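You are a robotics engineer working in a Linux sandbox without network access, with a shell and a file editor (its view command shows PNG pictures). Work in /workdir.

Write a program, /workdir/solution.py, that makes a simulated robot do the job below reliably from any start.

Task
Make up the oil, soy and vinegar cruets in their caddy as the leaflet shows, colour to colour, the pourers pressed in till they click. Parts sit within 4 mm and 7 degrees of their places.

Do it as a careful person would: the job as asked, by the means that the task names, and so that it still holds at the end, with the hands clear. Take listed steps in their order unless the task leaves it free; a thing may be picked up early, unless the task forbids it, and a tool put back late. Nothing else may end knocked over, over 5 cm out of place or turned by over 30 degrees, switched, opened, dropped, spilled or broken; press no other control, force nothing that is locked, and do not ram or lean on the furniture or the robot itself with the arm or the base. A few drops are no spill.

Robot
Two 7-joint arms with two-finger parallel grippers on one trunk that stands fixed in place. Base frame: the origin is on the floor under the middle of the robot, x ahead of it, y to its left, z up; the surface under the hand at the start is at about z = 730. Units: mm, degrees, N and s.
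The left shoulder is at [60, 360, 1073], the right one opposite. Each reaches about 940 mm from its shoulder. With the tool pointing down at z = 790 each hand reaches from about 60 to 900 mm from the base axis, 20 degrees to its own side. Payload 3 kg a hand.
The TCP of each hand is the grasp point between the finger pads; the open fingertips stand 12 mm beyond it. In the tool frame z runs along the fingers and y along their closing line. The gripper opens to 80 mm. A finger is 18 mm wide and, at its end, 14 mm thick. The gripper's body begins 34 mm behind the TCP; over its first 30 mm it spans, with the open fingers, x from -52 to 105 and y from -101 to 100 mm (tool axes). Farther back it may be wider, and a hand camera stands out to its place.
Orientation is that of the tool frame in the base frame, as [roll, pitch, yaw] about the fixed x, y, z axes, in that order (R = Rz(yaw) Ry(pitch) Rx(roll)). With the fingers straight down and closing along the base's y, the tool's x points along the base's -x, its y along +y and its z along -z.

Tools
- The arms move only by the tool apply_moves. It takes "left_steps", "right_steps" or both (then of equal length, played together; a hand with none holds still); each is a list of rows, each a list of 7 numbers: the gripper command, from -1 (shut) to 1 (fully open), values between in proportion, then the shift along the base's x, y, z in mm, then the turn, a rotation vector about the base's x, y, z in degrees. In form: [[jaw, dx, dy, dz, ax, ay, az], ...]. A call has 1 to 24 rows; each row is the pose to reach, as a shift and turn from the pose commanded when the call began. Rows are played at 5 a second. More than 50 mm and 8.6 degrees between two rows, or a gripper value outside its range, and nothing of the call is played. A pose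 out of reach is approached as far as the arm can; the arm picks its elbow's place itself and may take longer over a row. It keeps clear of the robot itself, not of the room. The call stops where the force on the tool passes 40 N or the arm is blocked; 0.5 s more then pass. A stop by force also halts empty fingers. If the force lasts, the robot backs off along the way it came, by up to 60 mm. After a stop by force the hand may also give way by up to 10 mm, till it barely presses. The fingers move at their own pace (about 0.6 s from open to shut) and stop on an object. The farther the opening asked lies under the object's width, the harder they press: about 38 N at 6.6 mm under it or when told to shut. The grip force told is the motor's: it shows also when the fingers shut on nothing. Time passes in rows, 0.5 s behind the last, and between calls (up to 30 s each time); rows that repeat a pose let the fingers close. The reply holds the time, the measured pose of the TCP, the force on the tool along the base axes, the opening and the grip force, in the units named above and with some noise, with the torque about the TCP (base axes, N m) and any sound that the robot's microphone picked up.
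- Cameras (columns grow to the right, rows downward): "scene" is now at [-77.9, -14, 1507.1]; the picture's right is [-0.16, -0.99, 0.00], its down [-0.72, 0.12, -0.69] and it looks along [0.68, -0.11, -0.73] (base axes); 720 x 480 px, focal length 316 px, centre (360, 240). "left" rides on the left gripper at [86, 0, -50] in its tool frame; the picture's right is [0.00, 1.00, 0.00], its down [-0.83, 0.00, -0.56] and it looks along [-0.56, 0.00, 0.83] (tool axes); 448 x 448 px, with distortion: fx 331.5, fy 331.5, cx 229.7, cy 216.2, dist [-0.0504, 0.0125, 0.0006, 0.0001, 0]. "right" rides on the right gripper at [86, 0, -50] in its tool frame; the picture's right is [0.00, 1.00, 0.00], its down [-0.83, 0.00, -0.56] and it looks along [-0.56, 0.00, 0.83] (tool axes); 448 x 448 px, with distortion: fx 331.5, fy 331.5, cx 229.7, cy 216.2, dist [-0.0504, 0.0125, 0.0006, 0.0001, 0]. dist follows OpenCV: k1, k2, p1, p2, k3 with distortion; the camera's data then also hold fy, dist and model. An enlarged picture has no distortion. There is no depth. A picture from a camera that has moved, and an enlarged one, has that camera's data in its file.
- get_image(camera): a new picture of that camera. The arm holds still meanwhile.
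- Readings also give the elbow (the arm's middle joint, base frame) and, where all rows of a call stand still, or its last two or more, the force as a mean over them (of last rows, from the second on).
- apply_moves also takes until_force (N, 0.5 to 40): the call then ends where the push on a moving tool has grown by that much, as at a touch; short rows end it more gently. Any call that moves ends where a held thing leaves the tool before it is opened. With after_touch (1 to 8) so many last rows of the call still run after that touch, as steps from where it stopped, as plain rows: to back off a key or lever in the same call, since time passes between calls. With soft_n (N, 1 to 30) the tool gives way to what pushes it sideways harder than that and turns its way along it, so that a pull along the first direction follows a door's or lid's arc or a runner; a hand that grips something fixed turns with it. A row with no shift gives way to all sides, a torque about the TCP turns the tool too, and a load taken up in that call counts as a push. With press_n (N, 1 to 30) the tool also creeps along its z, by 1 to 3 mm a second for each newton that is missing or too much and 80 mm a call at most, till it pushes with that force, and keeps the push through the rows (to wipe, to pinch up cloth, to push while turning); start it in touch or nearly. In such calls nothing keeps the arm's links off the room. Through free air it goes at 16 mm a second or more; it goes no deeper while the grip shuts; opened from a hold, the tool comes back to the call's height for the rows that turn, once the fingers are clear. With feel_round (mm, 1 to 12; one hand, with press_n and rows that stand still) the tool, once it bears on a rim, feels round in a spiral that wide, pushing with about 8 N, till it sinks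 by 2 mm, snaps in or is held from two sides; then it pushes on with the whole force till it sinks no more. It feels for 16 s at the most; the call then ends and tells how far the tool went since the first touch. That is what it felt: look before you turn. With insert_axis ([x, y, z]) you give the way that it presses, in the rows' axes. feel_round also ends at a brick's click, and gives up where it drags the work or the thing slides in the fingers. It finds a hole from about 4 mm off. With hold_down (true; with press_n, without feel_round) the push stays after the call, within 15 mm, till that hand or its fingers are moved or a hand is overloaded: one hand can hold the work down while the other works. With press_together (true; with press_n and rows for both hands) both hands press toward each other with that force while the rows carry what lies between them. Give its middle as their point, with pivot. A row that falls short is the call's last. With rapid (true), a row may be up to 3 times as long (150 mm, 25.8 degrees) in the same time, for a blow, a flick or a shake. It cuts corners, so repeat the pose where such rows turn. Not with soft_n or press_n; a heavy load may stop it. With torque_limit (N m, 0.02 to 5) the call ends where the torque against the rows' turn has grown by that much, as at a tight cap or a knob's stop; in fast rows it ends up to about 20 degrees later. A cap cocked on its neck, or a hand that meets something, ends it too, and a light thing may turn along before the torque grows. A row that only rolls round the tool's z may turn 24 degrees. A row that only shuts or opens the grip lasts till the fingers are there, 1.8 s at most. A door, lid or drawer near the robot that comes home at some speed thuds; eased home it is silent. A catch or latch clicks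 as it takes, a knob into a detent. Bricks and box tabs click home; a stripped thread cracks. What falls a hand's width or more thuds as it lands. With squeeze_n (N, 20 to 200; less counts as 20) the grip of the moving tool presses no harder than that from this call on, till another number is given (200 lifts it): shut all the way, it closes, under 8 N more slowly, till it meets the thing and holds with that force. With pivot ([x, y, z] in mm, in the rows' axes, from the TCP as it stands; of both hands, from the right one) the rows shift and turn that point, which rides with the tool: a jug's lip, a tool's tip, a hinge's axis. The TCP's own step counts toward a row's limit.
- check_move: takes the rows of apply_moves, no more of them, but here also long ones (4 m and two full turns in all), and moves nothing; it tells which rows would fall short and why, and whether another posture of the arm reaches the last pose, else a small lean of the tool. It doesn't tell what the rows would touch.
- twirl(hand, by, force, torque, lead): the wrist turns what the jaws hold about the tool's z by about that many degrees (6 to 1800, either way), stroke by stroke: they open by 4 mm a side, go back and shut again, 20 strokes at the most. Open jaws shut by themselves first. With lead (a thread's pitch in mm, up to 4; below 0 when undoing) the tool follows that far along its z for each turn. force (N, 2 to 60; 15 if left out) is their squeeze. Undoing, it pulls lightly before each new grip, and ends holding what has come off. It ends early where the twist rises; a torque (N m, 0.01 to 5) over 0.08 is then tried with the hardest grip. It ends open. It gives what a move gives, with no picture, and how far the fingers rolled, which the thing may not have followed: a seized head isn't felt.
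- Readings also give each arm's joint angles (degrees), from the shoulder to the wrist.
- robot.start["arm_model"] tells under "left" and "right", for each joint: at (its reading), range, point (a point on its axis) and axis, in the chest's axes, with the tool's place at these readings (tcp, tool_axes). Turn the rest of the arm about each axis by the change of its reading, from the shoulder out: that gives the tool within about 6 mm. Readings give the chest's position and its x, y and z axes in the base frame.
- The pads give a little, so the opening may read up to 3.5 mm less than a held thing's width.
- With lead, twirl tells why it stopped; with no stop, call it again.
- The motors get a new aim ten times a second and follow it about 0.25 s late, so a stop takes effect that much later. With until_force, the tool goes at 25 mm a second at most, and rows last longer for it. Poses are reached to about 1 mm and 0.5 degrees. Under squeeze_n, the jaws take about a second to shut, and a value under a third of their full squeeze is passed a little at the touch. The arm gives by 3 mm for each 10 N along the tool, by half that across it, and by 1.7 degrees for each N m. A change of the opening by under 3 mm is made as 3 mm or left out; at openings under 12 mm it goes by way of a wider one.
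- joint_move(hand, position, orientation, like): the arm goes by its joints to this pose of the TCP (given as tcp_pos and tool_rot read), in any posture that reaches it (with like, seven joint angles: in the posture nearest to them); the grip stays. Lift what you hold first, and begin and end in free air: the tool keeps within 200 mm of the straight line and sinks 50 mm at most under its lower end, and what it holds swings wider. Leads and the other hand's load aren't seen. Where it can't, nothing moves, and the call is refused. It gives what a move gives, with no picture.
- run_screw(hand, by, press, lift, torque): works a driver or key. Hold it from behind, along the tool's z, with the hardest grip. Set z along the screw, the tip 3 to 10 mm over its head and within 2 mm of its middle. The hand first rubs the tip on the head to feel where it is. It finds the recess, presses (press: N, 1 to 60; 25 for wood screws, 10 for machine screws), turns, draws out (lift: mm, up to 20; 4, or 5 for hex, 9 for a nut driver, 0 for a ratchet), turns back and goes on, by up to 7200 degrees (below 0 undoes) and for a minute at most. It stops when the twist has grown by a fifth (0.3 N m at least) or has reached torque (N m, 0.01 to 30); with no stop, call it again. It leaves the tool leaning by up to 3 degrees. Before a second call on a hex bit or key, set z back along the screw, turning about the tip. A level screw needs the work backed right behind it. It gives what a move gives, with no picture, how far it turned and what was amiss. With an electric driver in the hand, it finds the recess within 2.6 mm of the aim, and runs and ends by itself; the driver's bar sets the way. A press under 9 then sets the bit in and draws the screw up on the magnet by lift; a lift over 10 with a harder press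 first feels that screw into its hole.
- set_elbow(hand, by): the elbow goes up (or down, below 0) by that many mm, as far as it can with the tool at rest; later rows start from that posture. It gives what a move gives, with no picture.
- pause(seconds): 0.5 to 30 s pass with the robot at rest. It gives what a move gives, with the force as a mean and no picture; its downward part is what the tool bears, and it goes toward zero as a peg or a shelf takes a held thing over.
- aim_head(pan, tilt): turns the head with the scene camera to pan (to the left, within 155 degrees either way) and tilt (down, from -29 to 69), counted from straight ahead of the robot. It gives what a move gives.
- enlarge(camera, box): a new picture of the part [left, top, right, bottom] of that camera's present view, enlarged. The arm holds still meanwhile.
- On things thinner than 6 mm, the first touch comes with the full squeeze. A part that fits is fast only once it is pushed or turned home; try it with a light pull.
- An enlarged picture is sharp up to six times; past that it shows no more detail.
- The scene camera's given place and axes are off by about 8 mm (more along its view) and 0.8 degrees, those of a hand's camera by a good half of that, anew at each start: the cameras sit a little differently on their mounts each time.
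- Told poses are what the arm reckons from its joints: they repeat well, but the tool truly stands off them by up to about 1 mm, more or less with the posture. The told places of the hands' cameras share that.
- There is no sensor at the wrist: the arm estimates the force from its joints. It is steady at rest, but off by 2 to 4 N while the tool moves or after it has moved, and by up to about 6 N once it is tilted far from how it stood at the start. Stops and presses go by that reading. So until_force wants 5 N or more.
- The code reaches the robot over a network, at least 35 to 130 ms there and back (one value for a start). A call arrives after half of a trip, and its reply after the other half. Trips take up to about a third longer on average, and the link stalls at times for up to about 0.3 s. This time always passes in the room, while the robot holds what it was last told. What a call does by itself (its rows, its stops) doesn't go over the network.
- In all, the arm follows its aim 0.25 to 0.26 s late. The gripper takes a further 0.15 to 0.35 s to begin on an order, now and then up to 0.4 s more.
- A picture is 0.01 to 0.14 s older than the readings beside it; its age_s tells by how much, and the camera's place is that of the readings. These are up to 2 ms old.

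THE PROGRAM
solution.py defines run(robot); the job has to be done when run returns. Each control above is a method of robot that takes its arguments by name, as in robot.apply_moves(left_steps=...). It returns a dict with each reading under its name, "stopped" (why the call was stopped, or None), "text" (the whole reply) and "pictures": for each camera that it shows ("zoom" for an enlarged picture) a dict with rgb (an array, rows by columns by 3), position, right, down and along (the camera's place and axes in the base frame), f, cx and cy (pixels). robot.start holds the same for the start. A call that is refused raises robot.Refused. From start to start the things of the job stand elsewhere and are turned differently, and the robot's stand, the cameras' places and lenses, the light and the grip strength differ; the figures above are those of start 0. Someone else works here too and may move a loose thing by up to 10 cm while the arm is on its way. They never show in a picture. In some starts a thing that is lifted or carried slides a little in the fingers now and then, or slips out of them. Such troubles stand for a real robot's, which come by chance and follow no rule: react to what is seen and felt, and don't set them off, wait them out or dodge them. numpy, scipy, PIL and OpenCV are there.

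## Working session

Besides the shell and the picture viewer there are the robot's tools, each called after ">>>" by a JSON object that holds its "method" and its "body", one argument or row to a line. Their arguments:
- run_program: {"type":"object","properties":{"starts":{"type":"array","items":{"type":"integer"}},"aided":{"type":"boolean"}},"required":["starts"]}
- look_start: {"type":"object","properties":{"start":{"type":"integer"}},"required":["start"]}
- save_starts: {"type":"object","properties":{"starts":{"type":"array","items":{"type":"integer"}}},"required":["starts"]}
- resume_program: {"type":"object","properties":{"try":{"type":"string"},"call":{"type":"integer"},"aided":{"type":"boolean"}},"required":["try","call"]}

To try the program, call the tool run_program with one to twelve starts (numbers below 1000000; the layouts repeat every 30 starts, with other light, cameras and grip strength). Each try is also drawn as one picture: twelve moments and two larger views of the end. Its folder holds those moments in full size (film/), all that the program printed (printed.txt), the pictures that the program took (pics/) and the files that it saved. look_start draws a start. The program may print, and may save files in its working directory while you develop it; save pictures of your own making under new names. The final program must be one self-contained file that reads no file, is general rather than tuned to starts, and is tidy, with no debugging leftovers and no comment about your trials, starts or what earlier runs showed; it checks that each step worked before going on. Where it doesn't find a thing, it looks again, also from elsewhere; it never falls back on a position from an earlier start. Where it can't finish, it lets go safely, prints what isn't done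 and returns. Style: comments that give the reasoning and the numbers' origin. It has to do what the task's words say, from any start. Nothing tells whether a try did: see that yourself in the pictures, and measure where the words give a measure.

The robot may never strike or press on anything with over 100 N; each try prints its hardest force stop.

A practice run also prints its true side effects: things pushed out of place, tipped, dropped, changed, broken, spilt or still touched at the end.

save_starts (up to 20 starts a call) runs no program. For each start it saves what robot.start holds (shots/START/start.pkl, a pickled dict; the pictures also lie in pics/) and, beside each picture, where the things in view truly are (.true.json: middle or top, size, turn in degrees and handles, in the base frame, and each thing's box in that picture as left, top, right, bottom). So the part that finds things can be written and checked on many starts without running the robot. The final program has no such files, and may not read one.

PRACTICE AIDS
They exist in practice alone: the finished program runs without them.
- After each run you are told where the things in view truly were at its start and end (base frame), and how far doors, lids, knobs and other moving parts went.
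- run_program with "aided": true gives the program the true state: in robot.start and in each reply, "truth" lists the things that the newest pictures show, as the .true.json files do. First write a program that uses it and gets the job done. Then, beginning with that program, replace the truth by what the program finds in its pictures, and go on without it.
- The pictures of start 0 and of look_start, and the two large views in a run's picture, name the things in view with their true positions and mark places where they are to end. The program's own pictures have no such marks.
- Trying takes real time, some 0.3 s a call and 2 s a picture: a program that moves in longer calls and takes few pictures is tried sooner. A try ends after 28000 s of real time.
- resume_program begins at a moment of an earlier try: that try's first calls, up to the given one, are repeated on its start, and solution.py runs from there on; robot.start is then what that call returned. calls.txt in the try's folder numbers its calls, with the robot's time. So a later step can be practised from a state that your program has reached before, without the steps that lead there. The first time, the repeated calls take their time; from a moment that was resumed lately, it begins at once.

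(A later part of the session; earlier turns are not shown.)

```bash
cd /workdir && cat dev/src/h_job.py | sed -n 1,420p
```

```text
# ---------------------------------------------------------------- knowing where things are

STEPS = list(product((CRUET, RING, POURER, CAP), COLOURS))    # the leaflet's steps 2 to 5, in their order
# What a shape goes onto, and heights of its foot on that: where it first meets it, below which it
# has surely gone in, where the fingers let it go, and where it ends.
Seat = namedtuple('Seat', 'host rim inside release home')
SEATS = {CRUET: Seat(WELL, 40, 22, 14, 14), RING: Seat(CRUET, 140, 137.5, 135.5, 120),
         POURER: Seat(CRUET, 140, 134, 123, 123), CAP: Seat(POURER, 64, 59.5, 57.5, 38)}
# The score from which a find is believed; look-alikes reach about 0.1 less. A label's edges are soft.
BELIEVED = {CRUET: 0.40, RING: 0.55, POURER: 0.52, CAP: 0.55}


TEST = []


def paint_of(shape, colour):
    return 'black' if shape is CAP else colour


def seated(seen, part):
    """Whether a part is seen well within the 4 mm and 7 degrees that the task allows it."""
    return np.linalg.norm(seen.middle - part.middle) < 3 and seen.tilt < 5


def at_rest(part):
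    """The part standing or lying square on the table or the board, if it is near to doing so."""
    shape, lying = part.shape, abs(part.tilt - 90) < 6
    if lying or abs(part.tilt - 90) > 81:
        axis, height = (unit(part.axis * [1, 1, 0]), shape.radius) if lying else (unit(part.axis * UP), shape.length / 2)
        for level in (TABLE, BOARD_TOP):
            if abs(part.middle[2] - level - height) < 3:
                return Thing(shape, part.colour, np.r_[part.middle[:2], level + height] - axis * shape.length / 2, axis)
    return None


def level_wells(wells):
    return [staying(Thing(WELL, None, [*well.foot[:2], BOARD_TOP]), 0.1, lean=0.1) for well in wells]


class Survey(Bench):

    def allowed(self, point):
        x, y, _ = self.axes @ (point - self.origin)
        return -480 < x < 350 and abs(y) < 640 and self.leaflet.distance(point) > 3

    def missing(self):
        held = [hand.held for hand in self.hands if hand.held]
        return (Counter((shape, paint_of(shape, colour)) for shape, colour in STEPS) -
                Counter((part.shape, part.colour) for part in (*self.parts, *self.placed.values(), *held)))

    def gone(self, part, views):
        """Whether the views show the part's place well, and not the part."""
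        scores, exposure = match(part, views, grid(span(3, 1.5), span(3, 1.5), [0]), self.things(part))
        return exposure > 0.7 and scores.max() * (exposure + 0.5) / exposure < 0.7 * BELIEVED[part.shape]

    def bar(self, part):
        """The score that a find needs; more where such a one has come to nothing before."""
        return BELIEVED[part.shape] + 0.12 * sum(np.linalg.norm((other.middle - part.middle)[:2]) < 6
                                                 for other in self.phantoms if other.shape is part.shape)

    def update(self, views):
        """Strikes out the loose parts that are gone from their places, and looks for all that are missing."""
        for part in [part for part in self.parts if self.gone(part, views)]:
            print(f'  DBG gone {part} {part.middle}')
            self.parts.remove(part)
        for shape in (RING, POURER, CRUET, CAP):    # the surest first: what is found explains its patches
            for (wanted, colour), count in self.missing().items():
                if wanted is shape:
                    found = search(shape, colour, views, self.things(), self.allowed)
                    for score, part in found[:count]: print(f'  DBG found {part} {score:.2f} {part.middle.round()} tilt {part.tilt:.0f}')
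                    for part in [part for score, part in found if score > self.bar(part)][:count]:
                        self.parts.append(self.refined(part, views, (4, 2))[1])

    def refined(self, part, views, reaches):
        """The share of the part's outline that the views bear out, and the part as they show it."""
        options, others = [], self.things(part)
        # Which end is which is not told by the painted band of a lying cruet or cap.
        for option in [part.moved()] + [flipped(part)] * bool(part.shape is CAP or part.shape is CRUET and part.tilt > 45):
            share = fit([option], views, reaches, others)[0]
            if option.shape is RING and option.tilt > 90:
                option = flipped(option)
            square = at_rest(option)
            if square:
                squared = fit([square], views, reaches[-1:], others, [staying(square, 0.05, lean=0.03)])[0]
                if squared > share - 0.12 or square.tilt < 45:
                    share, option = squared, square
            options.append((share, option))
        if len(options) > 1: print('  DBG flip', *[f'{s:.2f} {closeness(o, views, others):.3f} {o.axis.round(1)}' for s, o in options])
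        if part.shape is CAP:    # its ends differ only in their chamfers; one seldom comes to stand on its head
            return max(options, key=lambda option: closeness(option[1], views, others) - 0.05 * (option[1].tilt > 135))
        return max(options, key=lambda option: option[0])

    def find_wells(self, views):
        wells = []
        for colour in COLOURS:
            found = search(WELL, colour, views, [], lambda p: 400 < p[0] < 1000 and abs(p[1]) < 600, (BOARD_TOP,))
            if not found or found[0][0] < 0.3:
                raise Setback(f'the {colour} well is not to be seen')
            wells.append(found[0][1])
        if any(abs(np.linalg.norm(a.foot - b.foot) - 88) > 15 for a, b in zip(wells, wells[1:])):
            raise Setback('the wells do not stand in a row')
        return wells

    def set_out(self, shift):
        """Finds the caddy, the board, the leaflet and the parts, and calibrates the cameras on the way."""
        views = self.sweep(shift)
        for hand in self.hands:
            balance(hand.mount, views)
        self.wells = self.find_wells(views)
        for hand in self.hands:
            own = [view for view in views if view.mount is hand.mount]
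            fit(self.wells, own, (8, 4, 2), (), level_wells(self.wells), hand.mount)
        row = self.wells[0].foot - self.wells[2].foot
        board = find_board(views, np.r_[self.wells[1].foot[:2], np.degrees(np.arctan2(-row[0], row[1]))])
        self.lay_out(board, find_leaflet(views, board))
        self.blocks.append(Block(self.origin, self.axes, (-400, -640, 0), (360, 640, 885)))    # cruets may be anywhere
        for hand in self.hands:
            fit(self.wells, self.tour(hand), (8, 4, 2, 1), (), level_wells(self.wells), hand.mount, 0.5)
        board = find_board(views, board)
        leaflet = find_leaflet(views, board)
        print('DBG board', board, 'leaflet', leaflet - board, 'wells', *[w.foot for w in self.wells])
        self.lay_out(board, leaflet)
        self.update(views)

    def look_at(self, part):
        """Goes to two lookouts with a free sight of the part. Gives the whole pictures and enlarged ones."""
        hand = min(self.hands, key=lambda hand: np.linalg.norm(hand.arm.shoulder - part.middle))
        options = grid(span(150, 15) - 30 * hand.arm.side, (-20, 0, 20), (210, 270, 340))
        poses, fine = self.lookouts(hand, part.middle, options)
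        eyes = poses[:, :3] + tool_of(poses) @ hand.mount.eye
        sights = unit(part.middle - eyes)
        hidden = gaps(np.linspace(eyes, part.middle, 30, axis=1), 0.0, self.things(part) + [self.leaflet]).min(1)
        costs = (np.where(fine, 0, np.inf) + abs(options[:, 0]) / 60 + abs(options[:, 1]) / 30 + options[:, 2] / 100 +
                 np.maximum(min(part.size, FAR) - hidden, 0) / 5)
        if part.shape is CRUET or part.tilt > 45:    # ends and labels are best seen from the side
            costs += 12 * np.maximum(abs(sights @ part.axis) - (0.75 if part.shape is CRUET else 0.4), 0)
        wide, close = [], []
        for _ in range(2):
            if not np.isfinite(costs.min()):
                raise Setback(f'no camera gets a view of the {part}')
            self.travel(hand, poses[costs.argmin()])
            wide.append(hand.look())
            close.append(hand.zoom(part.middle, part.size + 15))
            costs += np.maximum(35 - angle(sights, sights[costs.argmin()]), 0) / 5
        return wide, close

    def inspect(self, part):
        """Looks at a loose part closely. Gives it as it lies now, which may be elsewhere."""
        for _ in range(3):
            wide, close = self.look_at(part)
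            self.parts.remove(part)
            share, seen = self.refined(part, close, (4, 2, 0.8))
            print(f'  DBG inspect {part} {share:.2f} {seen.middle} {seen.axis} moved {seen.middle - part.middle}')
            there = share > BELIEVED[part.shape] and np.linalg.norm(seen.middle - part.middle) < 15
            (self.parts if there else self.phantoms).append(seen if there else part)
            self.update(wide)
            if there and seen in self.parts:
                return seen
            alike = [other for other in self.parts if (other.shape, other.colour) == (part.shape, part.colour)]
            if not alike:
                break
            part = min(alike, key=lambda other: np.linalg.norm(other.middle - part.middle))
        raise Setback(f'the {part} is not where it was seen')

    def hunt(self, part, attempt):
        """Looks for a missing part round the place where it was last, and then all over the table."""
        point = np.r_[part.middle[:2], BOARD_TOP]
        hand = min(self.hands, key=lambda hand: np.linalg.norm(hand.arm.shoulder - point))
        yaws = np.array([-60, 0, 60, 130]) * -hand.arm.side + 20 * (attempt % 3)
        poses, fine = self.lookouts(hand, point, grid(yaws, [15], [380]))
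        views = []
        for pose in poses[fine]:
            self.travel(hand, pose)
            views.append(hand.look())
        self.update(views)
        if self.missing()[part.shape, part.colour]:
            self.update(views + self.sweep(40 * (attempt % 3 - 1), near=True))


# ---------------------------------------------------------------- the job

class Job(Survey):

    def __init__(self, robot):
        super().__init__(robot)
        self.last_seen = {}       # by shape and colour
        self.laid = Counter()     # how often such a part has been laid down
        self.doubtful = set()     # steps whose parts were let go, but not yet seen in their places

    def host(self, step):
        shape, colour = step
        return self.wells[COLOURS.index(colour)] if shape is CRUET else self.placed[SEATS[shape].host, colour]

    def on_host(self, step, host, height):
        return Thing(step[0], paint_of(*step), host.at(height), host.axis)

    def seat_goal(self, step, most):
        """Just short of where the fingers let go: the one inside a ring is meant to come down on the cruet."""
        return Goal(self.on_host(step, self.host(step), SEATS[step[0]].release + 2), 0, 10, most)

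    def spots(self, part):
        """Goals on the free table before the board, in reach of both hands, at which to stand or lay the part."""
        shape, standing, lying = part.shape, [], []
        again = 7 * (1 + self.laid[shape, part.colour])    # what is laid down has to be taken once more
        for x, y in grid((-235, -285), span(320, 80)):
            foot = np.array([self.origin[0] + x, y, TABLE])
            room = min(thing.distance(foot + 15 * UP) for thing in self.things(part))
            if room < 60 or not all(375 < np.linalg.norm((foot - hand.arm.shoulder)[:2]) < 765 for hand in self.hands):
                continue
            way = (np.linalg.norm(foot - part.middle) + np.linalg.norm(foot - self.wells[1].foot)) / 500
            standing.append(Goal(Thing(shape, part.colour, foot), way, 60, 82))
            # Not with its upper end toward the robot: to stand it up from there, the wrist would have to be straight.
            for yaw in (90, 270, 45, 315, 0) if shape is not RING and room > 90 else ():
                thing = Thing(shape, part.colour, foot + shape.radius * UP - heading(yaw) * shape.length / 2, heading(yaw))
                lying.append(Goal(thing, way + again + (yaw % 180 != 90), 45, 82))
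        return standing + sorted(lying, key=lambda goal: goal.cost)[:20]

    def pick(self, part, plan):
        hand = plan.hand
        hand.opening = plan.opening
        top = max(part.foot[2], part.at(part.shape.length)[2]) + part.shape.radius * np.sin(np.radians(part.tilt))
        rise = max(top + 28 - plan.pose[2], 30)    # the fingertips wait some 15 mm over its top
        self.travel(hand, shifted(plan.pose, rise * UP))
        # This last look tells whether it is still there, and takes out the error of this very posture.
        seen, view = part.moved(), hand.zoom_on(part)
        share = fit([seen], [view], (3, 1.5), self.things(part), [staying(part, 0.1, 1.0, 0.3)], slack=0.02)[0]
        print(f'  DBG hover {share:.2f} {seen.middle - part.middle}')
        if share < BELIEVED[part.shape] - 0.1 or np.linalg.norm(seen.middle - part.middle) > 3.5:
            raise Setback(f'the {part} is not under the fingers')
        pose = shifted(plan.pose, seen.middle - part.middle)
        hand.move(shifted(pose, (rise - 8) * UP))
        if hand.feel(pose, step=4):
            print('  DBG down stop', hand.tcp - pose[:3])
            if hand.tcp[2] > pose[2] + 2.5:
                raise Setback(f'the fingers met something on their way down to the {part}')
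            hand.rise(1)
        hand.grasp = plan
        if plan.grip.shut:
            hand.pinch(plan.grip.shut)
        else:
            hand.grip(0)
        print('  DBG width', hand.width, hand.squeeze, plan.grip.width)
        if not hand.holding() or hand.width > plan.grip.width + 2.5:
            width = hand.width
            hand.grip(plan.opening)
            raise Setback(f'the fingers shut to {width:.0f} mm, which is not the {part}')
        hand.hold(Thing(part.shape, part.colour, plan.held.foot, plan.held.axis).moved(pose[:3], tool_of(pose)))
        hand.held.foot[1], hand.held.axis[1] = plan.grip.side, 0    # the pads have set it straight
        self.parts.remove(part)
        hand.rise(25)
        self.gauge(hand)

    def gauge(self, hand):
        """Measures how the load sits in the fingers now, since it may have slid down. One picture tells depth
        and lean poorly, so these stay as the grasp gave them unless something else fits clearly better."""
        load, grip, closing = hand.load, hand.grasp.grip, hand.tool[:, 1]
        down = unit(closing[2] * closing - UP)
        ends = load.at([0, load.shape.length])
        view = hand.zoom(np.vstack([ends, ends + 15 * down]), load.shape.radius + 8)
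        view.held = []
        between = [(closing, height, hand.tcp @ closing + grip.side, 0.3) for height in (0, load.shape.length)]
        # A cap shows only its two ends, and is squeezed narrower than its shape: it gets no play and a loose fit.
        guesses = [(drop, 0, 0.05) for drop in range(-6, 25, 3)]
        guesses += product((0, 8), (0, 10, -10, 22, -22), [1] * (load.shape is not CAP))
        options = []
        for drop, degrees, play in guesses:
            seen = load.moved(-hand.tcp).moved(hand.tcp + drop * down, turn(degrees * closing))
            priors = [(way, grip.height, seen.at(grip.height) @ way, spread)
                      for way, spread in ((np.cross(closing, down), play), (down, 2 * play))]
            priors += between + staying(seen, lean=play + 0.1 * (load.shape is not CAP))
            share = fit([seen], [view], (3, 2.5 if load.shape is CAP else 1.5), (), [priors], slack=0.02)[0]
            options.append((share - 0.003 * abs(drop) - 0.15 * play - 0.1 * bool(drop or degrees), share, seen))
        _, share, seen = max(options, key=lambda option: option[0])
        print(f'  DBG gauge {share:.2f} {(seen.middle - load.middle) @ hand.tool} {angle(seen.axis, load.axis):.1f}')
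        if share > (0.3 if hand.held.tilt > 165 else 0.8):    # a leaning load is mostly hidden by the fingers
            hand.hold(seen)

    def release(self, hand, part):
        """Opens the fingers and lifts them over the part's top."""
        hand.held = None
        hand.grip(hand.grasp.release)
        hand.rise(max(part.at(part.shape.length)[2] + 35 - hand.tcp[2], 35))

    def carry(self, hand, goals, height):
        """Brings the load to that height over the best of the goals, and gives that goal."""
        options = places(hand.grasp, hand.held, goals, self.blocks + self.things())
        if not options:
            raise Setback(f'the {hand.held} cannot be put down as it is held')
        chosen = self.travel(hand, *(shifted(pose, height * UP) for _, _, pose in options))
        self.gauge(hand)
        return options[chosen][1]

    def put(self, hand, goals):
        """Stands or lays the load on the table."""
        goal = self.carry(hand, goals, 20)
        pose = nearest_pose(hand, goal)
        hand.move(shifted(pose, 10 * UP))
        stopped = hand.feel(shifted(pose, -1.2 * UP))
        print('  DBG put', goal.foot, goal.axis, pose, bool(stopped), hand.tcp - pose[:3])
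        self.parts.append(goal)
        self.laid[goal.shape, goal.colour] += goal.tilt > 45
        self.release(hand, goal)

    def aim(self, hand, step):
        """The step's host as this hand's camera sees it from here: camera and fingers share the posture's error."""
        host = self.host(step)
        mark = Thing(MOUTH, host.colour, host.at(132)) if host.shape is CRUET else host
        seen, view = mark.moved(), hand.zoom(mark.at([mark.shape.length / 3, mark.shape.length]), mark.shape.radius + 10)
        share = fit([seen], [view], (4, 2, 0.8), self.things(host), [staying(mark, 0.1, 2.0, 0.1)], slack=0.02)[0]
        shift = seen.at(mark.shape.length) - mark.at(mark.shape.length)
        print(f'  DBG aim {share:.2f} {shift}')
        if share < 0.3 or np.linalg.norm(shift) > 6:
            raise Setback(f'the {host} is not where it was')
        return host.moved(shift * [1, 1, 0])

    def hangs_on(self, hand, step, lift):
        """Whether the cruet has come up by lift with a pourer or cap that has stuck in it; its ring shows that."""
        ring = self.placed[RING, step[1]]
        view = hand.zoom_on(ring, 16)
        shares = [fit([guess], [view], (3, 1.5), self.things(ring), [staying(guess, 0.3, 0.1, 0.3)], slack=0.02)[0]
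                  for guess in (ring.moved(), ring.moved(lift * UP))]
        print(f'  DBG hangs {lift:.1f}', np.round(shares, 2))
        return shares[1] > shares[0] + 0.1

    def insert(self, hand, step):
        """Lowers the load into its seat. Where it meets the rim, it tries again a little to one side."""
        shape, seat = step[0], SEATS[step[0]]
        self.carry(hand, [self.seat_goal(step, 21)], seat.rim - seat.release + 28)    # the camera sees under the load
        host = self.aim(hand, step)
        width, squeeze = hand.width, hand.squeeze
        # One camera judges depth less well than breadth, so the tries go along the tool's x first.
        for offset in ((0, 0), (1, 0), (-1, 0), (0, 0.9), (0, -0.9), (2, 0), (-2, 0)):
            goal = self.on_host(step, host, seat.release).moved(hand.tool[:, :2] @ offset * [1, 1, 0])
            pose = nearest_pose(hand, goal)
            if tilt_of(pose) > 24:
                raise Setback(f'the {goal} has turned in the fingers')
            over = shifted(pose, (seat.rim - seat.release + 5) * UP)
            hand.move(over)
            hand.sounds.clear()
            stopped = hand.feel(shifted(pose, -1.5 * UP), step=1.5)
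            if shape is CAP:
                print(f'  DBG spread {hand.width - width:.1f} {hand.squeeze - squeeze:.1f} height {hand.load.foot[2] - host.foot[2]:.1f}')
                # The spout spreads the pinched cap, by 0.5 mm and 2 N at least; it then needs a firmer push.
                if hand.width > width + 0.25 and hand.squeeze > squeeze + 1.3 and not (TEST and TEST.pop()):
                    hand.feel(shifted(pose, -5 * UP), 10, 1.0)
                    return host
                self.gauge(hand)    # the light grip lets it slide before the arm feels anything
            height, lift = hand.load.foot[2] - host.foot[2], over[2] - hand.tcp[2]
            print(f'  DBG in {offset} {bool(stopped)} height {height:.1f}')
            if height < seat.inside:
                return host
            hand.move(over, step=5)
            if shape in (POURER, CAP) and self.hangs_on(hand, step, lift):
                hand.feel(shifted(pose, -5 * UP), 10, 1.0)
                return host
            self.gauge(hand)
        raise Setback(f'the {goal} does not go in')

    def press(self, hand, home, done):
        """Pushes straight down, harder each time, until done(). A push fit takes up to about 25 N."""
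        for force in (14, 22, 30, 34):
            if done():
                break
            # The arm gives up to 6 mm to 10 N, so the aim lies far past home.
            hand.feel(np.r_[hand.sent[:2], home - 22, hand.sent[3:]], force, 1.0)
            print(f'  DBG press {force} {hand.tcp[2] - home:.1f} {hand.sounds[-1]}')
        return done()

    def tamp(self, hand, part, there):
        """Pushes a part from there to its place with the shut fingertips, which are 12 mm beyond the TCP."""
        top, home = there.at(part.shape.length), part.at(part.shape.length)[2] + 12
        hand.grip(0)
        self.travel(hand, *(np.r_[top + 24 * UP, 0, 0, yaw] for yaw in (hand.pose[5], hand.arm.bearing(top))))
        hand.sounds.clear()
        self.press(hand, home, lambda: hand.clicked() or hand.tcp[2] < home + (1.2 if part.shape is CAP else -1))
        hand.rise(30)

    def fit_in(self, hand, step):
        """Seats the load, lets go and checks the result."""
        shape, seat = step[0], SEATS[step[0]]
        host = self.insert(hand, step)
        part, there = self.on_host(step, host, seat.home), hand.load
        clicked = shape is not POURER or self.press(hand, hand.tcp[2] + part.foot[2] - there.foot[2], hand.clicked)
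        self.placed[step] = part
        self.doubtful.add(step)
        self.release(hand, there)
        if shape is CAP or not clicked:
            self.tamp(hand, part, there)
        seen, view = part.moved(), hand.zoom_on(part, 14)
        share = fit([seen], [view], (4, 2, 1), self.things(part), [staying(part, 3, 0.3, 2)], slack=0.02)[0]
        print(f'  DBG after {share:.2f} {seen.middle - part.middle} tilt {seen.tilt:.1f}')
        if share > BELIEVED[shape] - 0.1 and seated(seen, part):
            self.doubtful.remove(step)

    def verify(self, step):
        """Looks at a placed part from two sides. One that stands proud is pushed home;
        one that hangs askew or is gone counts as loose again."""
        shape, seat, part, host = step[0], SEATS[step[0]], self.placed[step], self.host(step)
        wide, close = self.look_at(part)
        guesses = [self.on_host(step, host, height) for height in np.arange(seat.home, seat.rim + 1, 5)]
        if shape is RING:    # caught on the mouth: some 40 degrees askew, its middle 7 mm to the low side
            for yaw in range(0, 360, 45):
                axis = unit(UP + 0.8 * heading(yaw))
                guesses.append(Thing(RING, part.colour, host.at(139) + 7 * heading(yaw) - 6 * axis, axis))
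        others = self.things(part)
        shares = [fit([guess], close, (4, 2, 0.8), others)[0] for guess in guesses]
        seen = guesses[int(np.argmax(shares + 0.05 * np.array([seated(guess, part) for guess in guesses])))]
        print(f'  DBG verify {part} {np.round(shares, 2)} {seen.middle - part.middle} tilt {seen.tilt:.1f}')
        there = max(shares) > BELIEVED[shape] - 0.1
        if there and seated(seen, part):
            self.doubtful.discard(step)
        elif there and shape in (POURER, CAP) and seen.tilt < 10:
            self.tamp(min(self.hands, key=lambda hand: np.linalg.norm(hand.arm.shoulder - part.middle)), part, seen)
        else:
            self.doubtful.discard(step)
            self.last_seen[shape, part.colour] = self.placed.pop(step)
            self.parts += [seen] * bool(there)
            self.update(wide)
```

```bash
cd /workdir && cat dev/src/h_job.py | sed -n 420,560p; cat dev/src/g_plan.py
```

```text
            self.update(wide)
            raise Setback(f'the {part} does not sit in its place')

    def plan(self, part, step, solids):
        """The next move of a part, as a plan and the goals on the table. There are none if it can go
        to the step's seat at once; else it is stood up, or laid where it then can be."""
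        grasps = picks(self.hands, part, solids)
        if step:
            undistorted = [plan for plan in grasps if part.shape is not RING or plan.grip.side]
            plan = best_plan(undistorted, [self.seat_goal(step, 21 if part.shape is CRUET else 5)], solids)
            if plan:
                return plan, []
        goals = self.spots(part)
        plan = best_plan(grasps, goals, solids)
        if part.shape in (POURER, CAP) and part.tilt > 45 and (not plan or plan.cost > 16):
            for skew in (15, -15, 30, -30, 45, -45):
                plan = best_plan(picks(self.hands, part, solids, skew), [g for g in goals if g.thing.tilt], solids, plan)
        return plan, goals

    def shift(self, part, step=None):
        """Looks at a part and makes its next move."""
        for hand in self.hands:
            if abs(hand.joints[2]) > 50:
                self.park(hand)
        self.last_seen[part.shape, part.colour] = part
        part = self.inspect(part)
        plan, goals = self.plan(part, step, self.blocks + self.things(part))
        if not plan:
            raise Setback(f'there is no way to take the {part}')
        print(f'DBG {part}: {"seat" if not goals else "move"} {plan.hand.side} cost {plan.cost:.1f} {tuple(plan.grip)} {plan.opening:.1f} lean {angle(plan.held.axis, -UP):.0f} {plan.pose}')
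        try:
            self.pick(part, plan)
            if goals:
                self.put(plan.hand, goals)
            else:
                self.fit_in(plan.hand, step)
        except Setback:
            plan.hand.failures.append(plan.pose)
            raise

    def advance(self, step, attempt):
        shape, colour = step[0], paint_of(*step)
        parts = [part for part in self.parts if (part.shape, part.colour) == (shape, colour)]
        if step in self.doubtful:
            self.verify(step)
        elif parts:
            parts.sort(key=lambda part: part.tilt + np.linalg.norm(part.middle - self.host(step).middle) / 20)
            self.shift(parts[attempt // 5 % len(parts)], step)    # the caps are alike: another may be easier
        else:
            self.hunt(self.last_seen.get((shape, colour), Thing(shape, colour, self.wells[1].foot)), attempt)

    def recover(self):
        """After a setback: the hands come up, and what they hold is put down on the table."""
        for hand in self.hands:
            if hand.lost:
                self.last_seen[hand.lost.shape, hand.lost.colour], hand.lost = hand.lost, None
            hand.retreat()
            if hand.held:
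                load = hand.load
                goals = self.spots(load)
                # Failing a proper way to stand or lay it, it is lowered as it is till it or the fingers touch.
                lowest = min(load.at([0, load.shape.length])[:, 2]) - load.shape.radius * np.sin(np.radians(load.tilt))
                as_it_is = [Goal(load.moved(np.r_[(goal.thing.foot - load.middle)[:2], TABLE + drop - lowest]),
                                 goal.cost + 15 + drop, 60, 90) for goal in goals[:6] for drop in (0, 6, 14)]
                self.put(hand, goals + as_it_is)

    def let_go(self):
        """The last resort: a load is lowered where it is until something is touched, and left there."""
        for hand in self.hands:
            if hand.held:
                hand.feel(np.r_[hand.pose[:2], TABLE, hand.pose[3:]], step=5)
                self.last_seen[hand.held.shape, hand.held.colour] = hand.load
                self.release(hand, hand.load)

    def attempt(self, action, *arguments):
        try:
            action(*arguments)
            return True
        except Setback as setback:
            print('Setback:', setback)
        for remedy in (self.recover, self.recover, self.recover, self.let_go):
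            try:
                remedy()
                break
            except Setback as setback:
                print('Setback:', setback)
        return False

    def fetch_early(self):
        """Parts that the finished cruets would put out of reach are first brought to the front."""
        stack = [Thing(shape, None, well.at(height)) for well in self.wells
                 for shape, height in ((CRUET, 14), (POURER, 137), (CAP, 175))]
        for part in [part for part in self.parts if part.middle[0] > self.wells[1].foot[0]]:
            if part in self.parts and part.shape is not CRUET:
                later = self.plan(part, None, self.blocks + self.pins + stack)[0]
                now = later if later and later.cost < 8 else self.plan(part, None, self.blocks + self.pins)[0]
                print('DBG early', part, part.middle, now and round(now.cost, 1), later and round(later.cost, 1))
                if not later or now and later.cost > now.cost + 5:
                    self.attempt(self.shift, part)

    def work(self):
        if not any(self.attempt(self.set_out, shift) for shift in (0, 50, -50)):
            return
        self.fetch_early()
        tries = Counter()
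        while True:
            todo = [(shape, colour) for shape, colour in STEPS if (shape, colour) not in self.placed.keys() - self.doubtful]
            # A cruet's parts go on in their order: a ring would not pass over the pourer.
            todo = [step for step in todo if step == next(s for s in todo if s[1] == step[1]) and tries[step] < 12]
            if not todo or any(hand.held for hand in self.hands):
                break
            step = min((step for step in todo if step[0] is todo[0][0]), key=lambda step: tries[step] // 4)
            self.attempt(self.advance, step, tries[step])
            tries[step] += 1


def run(robot):
    np.set_printoptions(precision=2, suppress=True, linewidth=160)
    job = Job(robot)
    job.work()
    for hand in job.hands:
        job.attempt(job.park, hand)
    for shape, colour in STEPS:
        if (shape, colour) not in job.placed.keys() - job.doubtful:
            print(f'Not done: the {shape.name} of the {colour} set is not in its place.')


# ---------------------------------------------------------------- choosing a grasp

# A way to take a shape: the height on it that faces the middle of the pads, the width between them, a cost,
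# the opening to ask for (0 is the full grip) and how far its axis passes beside the TCP.
Grip = namedtuple('Grip', 'height width cost shut side', defaults=(0, 0))
GRIPS = {
    CRUET: (Grip(132, 26.4, 0), Grip(135, 26.4, 0.5), Grip(62, 52, 1), Grip(45, 52, 1.5), Grip(22, 52, 3)),
    # Squeezed across, a ring goes oval and will not pass the neck. So one finger goes 7.5 mm into it; the pad,
    # 18 mm wide, bears on the bore 10.85 mm from the axis. The grip across serves only to fetch it.
    RING: (Grip(14.5, 9.6, 0, 0, 15.65), Grip(14.5, 9.6, 0, 0, -15.65), Grip(13.5, 40.9, 4, 28),
           Grip(17, 40.9, 4.5, 28)),
    POURER: (Grip(43, 8.8, 0), Grip(46, 8.8, 0.2), Grip(52, 8.8, 0.6), Grip(58, 8.8, 2),
             Grip(32, 32.7, 2), Grip(24, 32.7, 2), Grip(8, 18.4, 3), Grip(2, 18.4, 3.5)),
    # A cap gives 1 mm to 3 N; asked for 14.4 mm, the fingers hold it and it still takes the spout.
    CAP: (Grip(22, 17, 0, 14.4), Grip(25, 17, 0.4, 14.4), Grip(15, 17, 0.6, 14.4))}
LEANS = (0, 10, 20, 30, 45, 52, 57, 62, 70, 80, 90, 105, 120, 135, 165, 180)    # of the part, from the tool's axis
SPINS = np.arange(0, 360, 15)
TOUCH = 1.5    # the least gap that a plan may leave: the hand stands off its told pose by about 1 mm

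Goal = namedtuple('Goal', 'thing cost easy most')    # easy and most are tilts of the hand, see leaning()
Plan = namedtuple('Plan', 'cost hand grip held opening release pose')


@cache
def holds(shape, grip):
    """The ways the shape can sit in the fingers at that grip: each with a cost and the openings that clear it."""
    found = []
    for lean in sorted({sign * lean for lean in LEANS[:3 if grip.side else None] for sign in (-1, 1)}):
        axis = turn([0, -lean, 0]) @ -UP
        # A part that lies across the pads may pass nearer their tips, which keeps these off the table.
        for shallow in (0, 3.3, 6.6) if 45 <= abs(lean) <= 135 else (0,):
            foot = [0, grip.side, 2] + shallow * unit(UP - axis[2] * axis) - grip.height * axis
            held = Thing(shape, None, foot, axis)
            clear = [opening for opening in (grip.width + 2 * gap for gap in (TOUCH, 3.7, 8))
                     if held.distance(hand_points(opening, opening)).min() > 0.7]
            if clear[:2] == [grip.width + 2 * TOUCH, grip.width + 2 * 3.7]:
                found.append((held, (shallow / 6) ** 2, clear[1:]))
    return found


def poses_for(arm, held, thing, spins=SPINS, level=None):
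    """The poses that bring what is held (in the tool frame) to where the thing is. At spin 0 the fingers
    close along level, or else along a level line."""
    level = across(thing.axis)[0] if level is None else unit(level - level @ thing.axis * thing.axis)
    closing = turn(np.outer(spins, thing.axis)) @ level
    there = np.stack([np.broadcast_to(thing.axis, closing.shape), closing, np.cross(thing.axis, closing)], -1)
    own = unit([0, 1, 0] - held.axis[1] * held.axis)
    tools = there @ [held.axis, own, np.cross(held.axis, own)]
    return arm.pose(thing.foot - tools @ held.foot, tools)


def nearest_pose(hand, thing):
    """The pose that brings the hand's load to where the thing is with the least turn."""
    exact = poses_for(hand.arm, hand.held, thing, [0], hand.tool[:, 1])[0]
    return pose_of(exact[:3], tool_of(exact), hand.pose[5])


def rate(hand, poses, width, opening, solids):
    """What each pose costs in narrow gaps and strained joints; inf where it cannot be taken."""
    costs = np.full(len(poses), np.inf)
    lowest = poses[:, 2] + (tool_of(poses)[:, 2] @ hand_points(width, opening).T).min(1)
    fine = np.flatnonzero(lowest > TABLE + TOUCH)
    if len(fine):
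        postures, spare = hand.postures(poses[fine])
        fine, postures, spare = (values[spare > 8] for values in (fine, postures, spare))
    if len(fine):
        room = hand_gaps(hand.arm, poses[fine], postures, width, opening, solids)
        twist = abs(poses[fine, 5] - hand.arm.bearing(poses[fine])) + abs(hand.arm.bearing(poses[fine]))
        straight = np.maximum(25 - abs(postures[:, 5]), 0)    # a straight wrist spins at the least turn
        costs[fine] = np.where(room.min(1) < TOUCH, np.inf, (np.maximum(9 - room, 0) ** 2).sum(1) / 18 +
                               np.maximum(25 - spare, 0) / 10 + twist / 200 + straight / 15)
    for failure in hand.failures:
        costs += 1.5 * (abs(poses - failure).max(1) < 20)
    return costs


def leaning(poses, easy, most):
    """The cost of tilting the hand: 1 at easy degrees, inf beyond most, and more if one finger is the lower."""
    roll = abs(tool_of(poses.reshape(-1, 6))[:, 2, 1]).reshape(poses.shape[:-1])
    return np.where((tilt_of(poses) > most) | (roll > 0.4), np.inf, (tilt_of(poses) / easy) ** 2 + 4 * roll)


def places(plan, held, goals, solids, limit=np.inf):
    """The best (cost, thing, pose) at which to let go of what is held, the cheapest first."""
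    goals = [goal for goal in goals if goal.cost < limit]
    if not goals:
        return []
    poses = np.array([poses_for(plan.hand.arm, held, goal.thing) for goal in goals])
    costs = np.array([goal.cost + leaning(options, goal.easy, goal.most) for options, goal in zip(poses, goals)])
    fine = costs < limit
    if fine.any():
        costs[fine] += rate(plan.hand, poses[fine], plan.grip.width, plan.release, solids)
    ranking = zip(*np.unravel_index(np.argsort(costs, axis=None)[:24], costs.shape))
    return [(costs[best], goals[best[0]].thing, poses[best]) for best in ranking if costs[best] < limit]


def picks(hands, thing, solids, skew=0):
    """The grasps by which either hand can take the thing, the cheapest first. With a skew, the fingers
    come down that many degrees askew of a lying thing and turn it as they shut."""
    found = []
    for hand, grip in product(hands, GRIPS[thing.shape]):
        if thing.shape is CRUET and grip.height > 100 and thing.tilt > 30:
            continue    # its weight would swing it round in the fingers
        options, pivot = holds(thing.shape, grip), thing.at(grip.height)
        turned = thing.moved(-pivot).moved(pivot, turn(skew * UP))
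        poses = np.array([poses_for(hand.arm, held, turned) for held, _, _ in options])
        base = leaning(poses, 30, 53) + [[grip.cost + extra + abs(skew) / 10] for _, extra, _ in options]
        for opening in {opening for _, _, openings in options for opening in openings}:
            costs = base + [[1.5 * (opening < max(openings)) if opening in openings else np.inf]
                            for _, _, openings in options]
            fine, opening = np.isfinite(costs), opening + abs(skew) / 2
            if fine.any():
                costs[fine] += rate(hand, poses[fine], grip.width, opening, solids)
            if fine.any() and skew:
                costs[fine] += rate(hand, poses[fine], opening, opening, [thing]) / 4
            found += [Plan(row.min(), hand, grip, held, opening, max(openings), ways[row.argmin()])
                      for row, ways, (held, _, openings) in zip(costs, poses, options) if np.isfinite(row.min())]
    return sorted(found, key=lambda plan: plan.cost)


def best_plan(grasps, goals, solids, best=None):
    """The cheapest of the grasps from which the thing can be put at one of the goals, if it beats best."""
    tried = set()
    for plan in grasps:
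        limit = (best.cost if best else np.inf) - plan.cost
        if (plan.hand, plan.held) not in tried:
            tried.add((plan.hand, plan.held))
            for cost, _, _ in places(plan, plan.held, goals, solids, limit)[:1]:
                best = plan._replace(cost=plan.cost + cost)
    return best
```

```bash
cd /workdir && cat dev/src/e_hand.py dev/src/f_bench.py
```

```text
# ---------------------------------------------------------------- a hand

class Setback(Exception):
    """A step did not go as planned; the text says what was seen or felt."""


class Hand:
    def __init__(self, robot, side):
        self.robot, self.side, self.arm = robot, side, Arm(side, robot.start)
        self.sounds = []
        self.note(robot.start, 0.0)
        self.pose = self.arm.pose(self.tcp, self.tool)
        self.sent = self.pose        # the pose last commanded, from which the next rows count
        self.mount = Mount(robot.start['pictures'][side], self.tcp, self.tool)
        self.opening = 80.0          # as last asked for
        self.held = None             # the thing between the fingers, in the tool frame
        self.grasp = None            # the plan by which it was taken
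        self.lost = None             # where a thing was when it slipped out
        self.failures = []           # poses of grasps that led to a setback
        self.pace = 40               # the longest row, in mm
        self.rest = np.array([500, 560 * self.arm.side, 1070, 0, 0, 0.0])    # clear of the other arm's work

    def call(self, control, **arguments):
        try:
            return getattr(self.robot, control)(**arguments)
        except self.robot.Refused as refusal:
            raise Setback(f'{control} was refused: {refusal}') from None

    def note(self, reply, near_yaw):
        self.tcp, rotation, self.joints = (np.array(reply[f'{self.side}_{key}'], float)
                                           for key in ('tcp_pos', 'tool_rot', 'joint angles'))
        self.width, self.squeeze = (float(reply[f'{self.side}_{key}']) for key in ('width', 'grip_force'))
        self.tool = Rotation.from_euler('xyz', rotation, degrees=True).as_matrix()
        self.pose = pose_of(self.tcp, self.tool, near_yaw)
        self.sounds.append(str(reply.get('heard')))

    @property
    def load(self):
        """The held thing where it is in the room."""
        return self.held and self.held.moved(self.tcp, self.tool)

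    def clicked(self):
        return any('snap' in sound or 'click' in sound for sound in self.sounds)

    def hold(self, thing):
        self.held = thing.moved(-self.tcp).moved(rotation=self.tool.T)

    def play(self, poses, **options):
        """Plays the poses as rows, in as many calls as they take. Gives the reason for a stop, or None."""
        for first in range(0, len(poses), 24):
            part = np.array(poses[first:first + 24])
            rows = np.c_[np.full(len(part), self.opening / 40 - 1), part[:, :3] - self.sent[:3],
                         turn_of(tool_of(part) @ tool_of(self.sent).T)]
            reply = self.call('apply_moves', **{f'{self.side}_steps': rows.tolist()}, **options)
            self.note(reply, (self.pose[5] + part[-1, 5]) / 2)
            # A stop ends the command where the hand is. Else the hand scatters round the command by 0.3 mm,
            # or is held off it by what it presses on; leaning a little on the reading keeps errors from adding up.
            pressing = 'until_force' in options
            if reply['stopped'] or not pressing and abs(self.pose - part[-1]).max() > 3:
                self.sent = self.pose
            else:
                self.sent = part[-1] + (0 if pressing else 0.3) * (self.pose - part[-1])
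            if self.held and not self.holding():
                self.lost, self.held = self.load, None
                raise Setback(f'the {self.lost} has slipped out of the fingers')
            if reply['stopped']:
                return reply['stopped']
        return None

    def holding(self):
        """Fingers that are told to shut do so when empty; a light grip shows only in its force (0.2 N if empty)."""
        grip = self.grasp.grip
        return self.squeeze > 0.7 if grip.shut else self.width > grip.width - 5

    def move(self, *poses, step=np.inf):
        """Through free air; the last row is repeated so that the arm has settled for a picture."""
        stopped = self.play([*line([self.sent, *poses], min(step, self.pace), 6), poses[-1]])
        if stopped:    # something is where nothing was expected, and may be met again
            self.pace = 8
        if stopped or np.linalg.norm(self.tcp - poses[-1][:3]) > 5:
            raise Setback(f'the {self.side} hand did not get where it was sent ({stopped})')

    def rise(self, height):
        self.move(shifted(self.pose, height * UP), step=10)

    def retreat(self):
        """Up as far as the arm will go, and back from its full stretch, from where no way can be planned."""
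        if self.tcp[2] < 1000:
            self.play(line([self.sent, shifted(self.pose, 45 * UP)], 10, 6))
        if self.joints[3] < 36:
            self.move(shifted(self.pose, -50 * heading(self.arm.bearing(self.tcp))), step=10)

    def feel(self, pose, force=7, step=2.0):
        """Slowly toward the pose until the push has grown by force; its reading wanders by up to 4 N."""
        return self.play(line([self.sent, pose], step, 2), until_force=force)

    def grip(self, opening):
        self.opening = float(np.clip(opening, 0, 80))
        return self.play([self.sent] * 2)

    def pinch(self, opening):
        """A grip of 3 to 7 N on a soft thing. The jaws miss an opening by up to 1.3 mm and make no small
        corrections, so they open and try again."""
        for _ in range(8):
            self.grip(opening + 7)
            stopped = self.grip(opening)
            if 3 <= self.squeeze <= 7:
                break
            if not stopped:
                opening += 0.4 * np.sign(self.squeeze - 5)

    def unwind(self):
        """Back to the posture of the start. The elbow wanders on long ways, and takes the arm's reach with it."""
        angles = Rotation.from_matrix(self.tool).as_euler('xyz', degrees=True)
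        self.note(self.call('joint_move', hand=self.side, position=self.tcp.tolist(), orientation=angles.tolist(),
                            like=self.arm.zero.tolist()), self.pose[5])
        self.sent = self.pose

    def view(self, picture=None):
        return View(self.mount, self.tcp, self.tool, self.width, self.load, picture)

    def look(self):
        return self.view(self.call('get_image', camera=self.side)['pictures'][self.side])

    def zoom(self, points, margin):
        """An enlarged picture of the points with margin mm round them."""
        view, points = self.view(), np.reshape(points, (-1, 3))
        pixels = view.project(points)
        side = np.ptp(pixels, axis=0).max() + 2 * margin / view.scale(points.mean(0))
        side = int(np.clip(side, view.size[0] / 6, view.size[0]))    # it is sharp up to six times
        left, top = np.clip((pixels.min(0) + pixels.max(0) - side) / 2, 0, view.size - side).astype(int).tolist()
        reply = self.call('enlarge', camera=self.side, box=[left, top, left + side, top + side])
        return self.view(reply['pictures']['zoom'])

    def zoom_on(self, thing, margin=8):
        return self.zoom(thing.at([0, thing.shape.length]), thing.shape.radius + margin)

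    def aimed(self, point, yaw, pitch, distance):
        """Poses from which the camera faces the point; a pitch over 0 makes it look more steeply down."""
        poses = np.c_[np.zeros((len(yaw), 3)), heading(yaw + 90)[:, :2] * pitch[:, None], yaw]
        ahead = self.mount.eye + np.outer(distance, self.mount.axes[2])
        poses[:, :3] = point - np.einsum('nij,nj->ni', tool_of(poses), ahead)
        return poses

    def postures(self, poses):
        """The postures in which the arm would arrive at each pose, and the degrees left to a joint's stop."""
        postures, spare = self.arm.follow(self.joints, np.vstack([
            np.linspace(self.pose, shifted(poses, 60 * UP), 8)[1:], poses[None]]))
        return postures[-1], spare


# ---------------------------------------------------------------- the table and the ways over it

def staying(thing, level=None, sideways=None, lean=None):
    """Priors for fit(): the thing's middle keeps its height and its place to so many mm, its axis to so many
    degrees. An outline has hundreds of points, so it takes a small figure to hold out against it."""
    half, priors = thing.shape.length / 2, []
    for way, spread in zip(np.eye(3), (sideways, sideways, level)):
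        if spread:
            priors.append((way, half, thing.middle @ way, spread))
    if lean:    # points far out on the axis fix its direction and little else
        priors += [(way, half + 5000, thing.at(half + 5000) @ way, 5000 * np.radians(lean)) for way in across(thing.axis)]
    return priors


class Bench:
    """What is known of the table, and the hands' free moves over it."""

    def __init__(self, robot):
        self.hands = [Hand(robot, side) for side in ('left', 'right')]
        self.table = Block(np.zeros(3), np.eye(3), (200, -1500, 0), (1500, 1500, TABLE))
        self.blocks, self.wells, self.pins = [self.table], [], []
        self.parts, self.placed = [], {}    # the loose parts, and the seated ones by step
        self.phantoms = []                  # finds that a close look did not bear out

    def things(self, *apart):
        return [thing for thing in (*self.wells, *self.pins, *self.parts, *self.placed.values()) if thing not in apart]

    def lay_out(self, board, leaflet):
        """Sets the furniture from the (x, y, yaw) of the board and of the leaflet's foot."""
        self.origin, self.axes = np.r_[board[:2], 0], np.array([heading(board[2]), heading(board[2] + 90), UP])
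        self.leaflet = Block(np.r_[leaflet[:2], TABLE], [np.cross(heading(leaflet[2] + 90), LEAFLET_LEAN),
                             heading(leaflet[2] + 90), LEAFLET_LEAN], (0, -212, 0), (150, 212, 300))
        row = unit(self.wells[0].foot - self.wells[2].foot)
        self.blocks = [
            self.table, self.leaflet,
            Block(self.origin, self.axes, (*-BOARD_HALF, TABLE), (*BOARD_HALF, BOARD_TOP)),
            Block(self.wells[1].foot, [np.cross(row, UP), row, UP], (-45, -135, 0), (45, 135, 10)),    # caddy
            Block(self.origin, self.axes, (355, -1500, 0), (600, 1500, 2000)),                         # wall
            Block(self.origin, self.axes, (270, -1500, 990), (600, 1500, 1080)),                       # sill
            Block(self.origin, self.axes, (-500, -1500, 0), (600, -640, 860))]                         # side table
        self.pins = [Thing(shape, None, self.origin + [x, y, BOARD_TOP] @ self.axes)
                     for shape, x in ((SLEEVE, 20), (PEG, 115)) for y in (-190, -270, -350)]

    def route(self, hand, goal):
        """The corners of a way over to the pose, no higher than it takes to keep 28 mm from everything:
        a load may slide down by nearly that, and one that slips out has the shortest fall. None if there is no way."""
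        arm, solids, options = hand.arm, self.blocks + self.things(), []
        for level, pulled_in in grid(np.arange(760, 1101, 34), (0, 1)):
            start, end = arm.raised(hand.pose, level), arm.raised(goal, level)
            # A wide turn may need the room, or the reach, that there is only at half an arm's length.
            halfway = [np.r_[arm.shoulder[:2] + 500 * heading(arm.bearing(pose))[:2], pose[2:]] for _, pose in (start, end)]
            corners = [*start, *(halfway if pulled_in else []), *end[::-1]]
            up, over, down = (line(leg, 25, 8) for leg in ([hand.pose, start[0]], corners, [end[0], goal]))
            postures, spare = arm.follow(hand.joints, np.vstack([up, over, down])[:, None])
            if spare[0] < 1:
                continue
            over = np.vstack([up[-1], over])
            room = hand_gaps(arm, over, postures[len(up) - 1:-len(down), 0], hand.width, max(hand.width, hand.opening),
                             solids).min()
            if hand.held:
                shape = hand.held.shape
                balls = hand.held.at(np.linspace(0.4 * shape.radius, shape.length - 0.4 * shape.radius, 6))
                room = min(room, gaps(over[:, None, :3] + balls @ tool_of(over).transpose(0, 2, 1), shape.radius, solids).min())
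            options.append((room, corners))
            if room >= 28:
                break
        room, corners = max(options, key=lambda option: option[0], default=(0, None))
        return corners if room > 2 else None

    def travel(self, hand, *goals):
        """Up, over and down to the first of the poses to which there is a way. Gives its index."""
        for other in self.hands:
            if other is not hand and goals[0] is not hand.rest and np.linalg.norm(other.tcp - other.rest[:3]) > 100:
                self.park(other)
        for index, goal in enumerate(goals):
            corners = self.route(hand, goal)
            if corners:
                break
        else:
            raise Setback(f'there is no free way for the {hand.side} hand')
        # Upright legs are calls of their own, since the arm cuts the corners within a call.
        for leg, step in ((corners[:1], 40), (corners[1:], 40), ([goal], 20)):
            if abs(leg - hand.pose).max() > 1.5:
                hand.move(*leg, step=step)
        return index

    def park(self, hand):
        self.travel(hand, hand.rest)
        if abs(hand.joints[2]) > 30:    # the upper arm's roll
            hand.unwind()

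    def lookouts(self, hand, point, options):
        """The poses for rows (yaw from the arm's bearing, pitch, distance), and which of them will do."""
        yaw, pitch, distance = np.array(options, float).T
        poses = hand.aimed(point, hand.arm.bearing(point) + yaw, pitch, distance)
        postures, spare = hand.postures(poses)
        room = hand_gaps(hand.arm, poses, postures, hand.width, hand.width, self.blocks + self.things()).min(1)
        return poses, (spare > 8) & (room > 22)

    def sweep(self, shift, near=False):
        """Pictures of the table from over 300 mm above it: a slanting row, a steep one and, if asked for,
        one of the strip next to the robot."""
        views, rows = [], [(450, 1090, 0), (650, 1060, 20)] + [(420, 1090, 30)] * near
        for hand in self.hands:
            self.park(hand)
            for number, (x, z, pitch) in enumerate(rows):
                for y in (120, 360, 600) if number % 2 else (600, 360, 120):
                    self.travel(hand, np.array([x, y * hand.arm.side + shift, z, 0, pitch, 0.0]))
                    views.append(hand.look())
        return views

    def tour(self, hand):
        """Pictures of the wells from many sides and distances, which tell how the camera sits on its mount."""
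        point = self.wells[1].at(35) + 40 * hand.arm.side * self.axes[1]
        options = [(-70, 0, 260), (-35, -20, 340), (0, 0, 230), (0, 22, 300), (35, -20, 280), (70, 0, 340),
                   (130, -10, 260)] * np.array([-hand.arm.side, 1, 1])
        poses, fine = self.lookouts(hand, point, options)
        views = []
        for pose in poses[fine]:
            self.travel(hand, pose)
            views.append(hand.zoom([well.at(35) for well in self.wells], 45))
        return views
```

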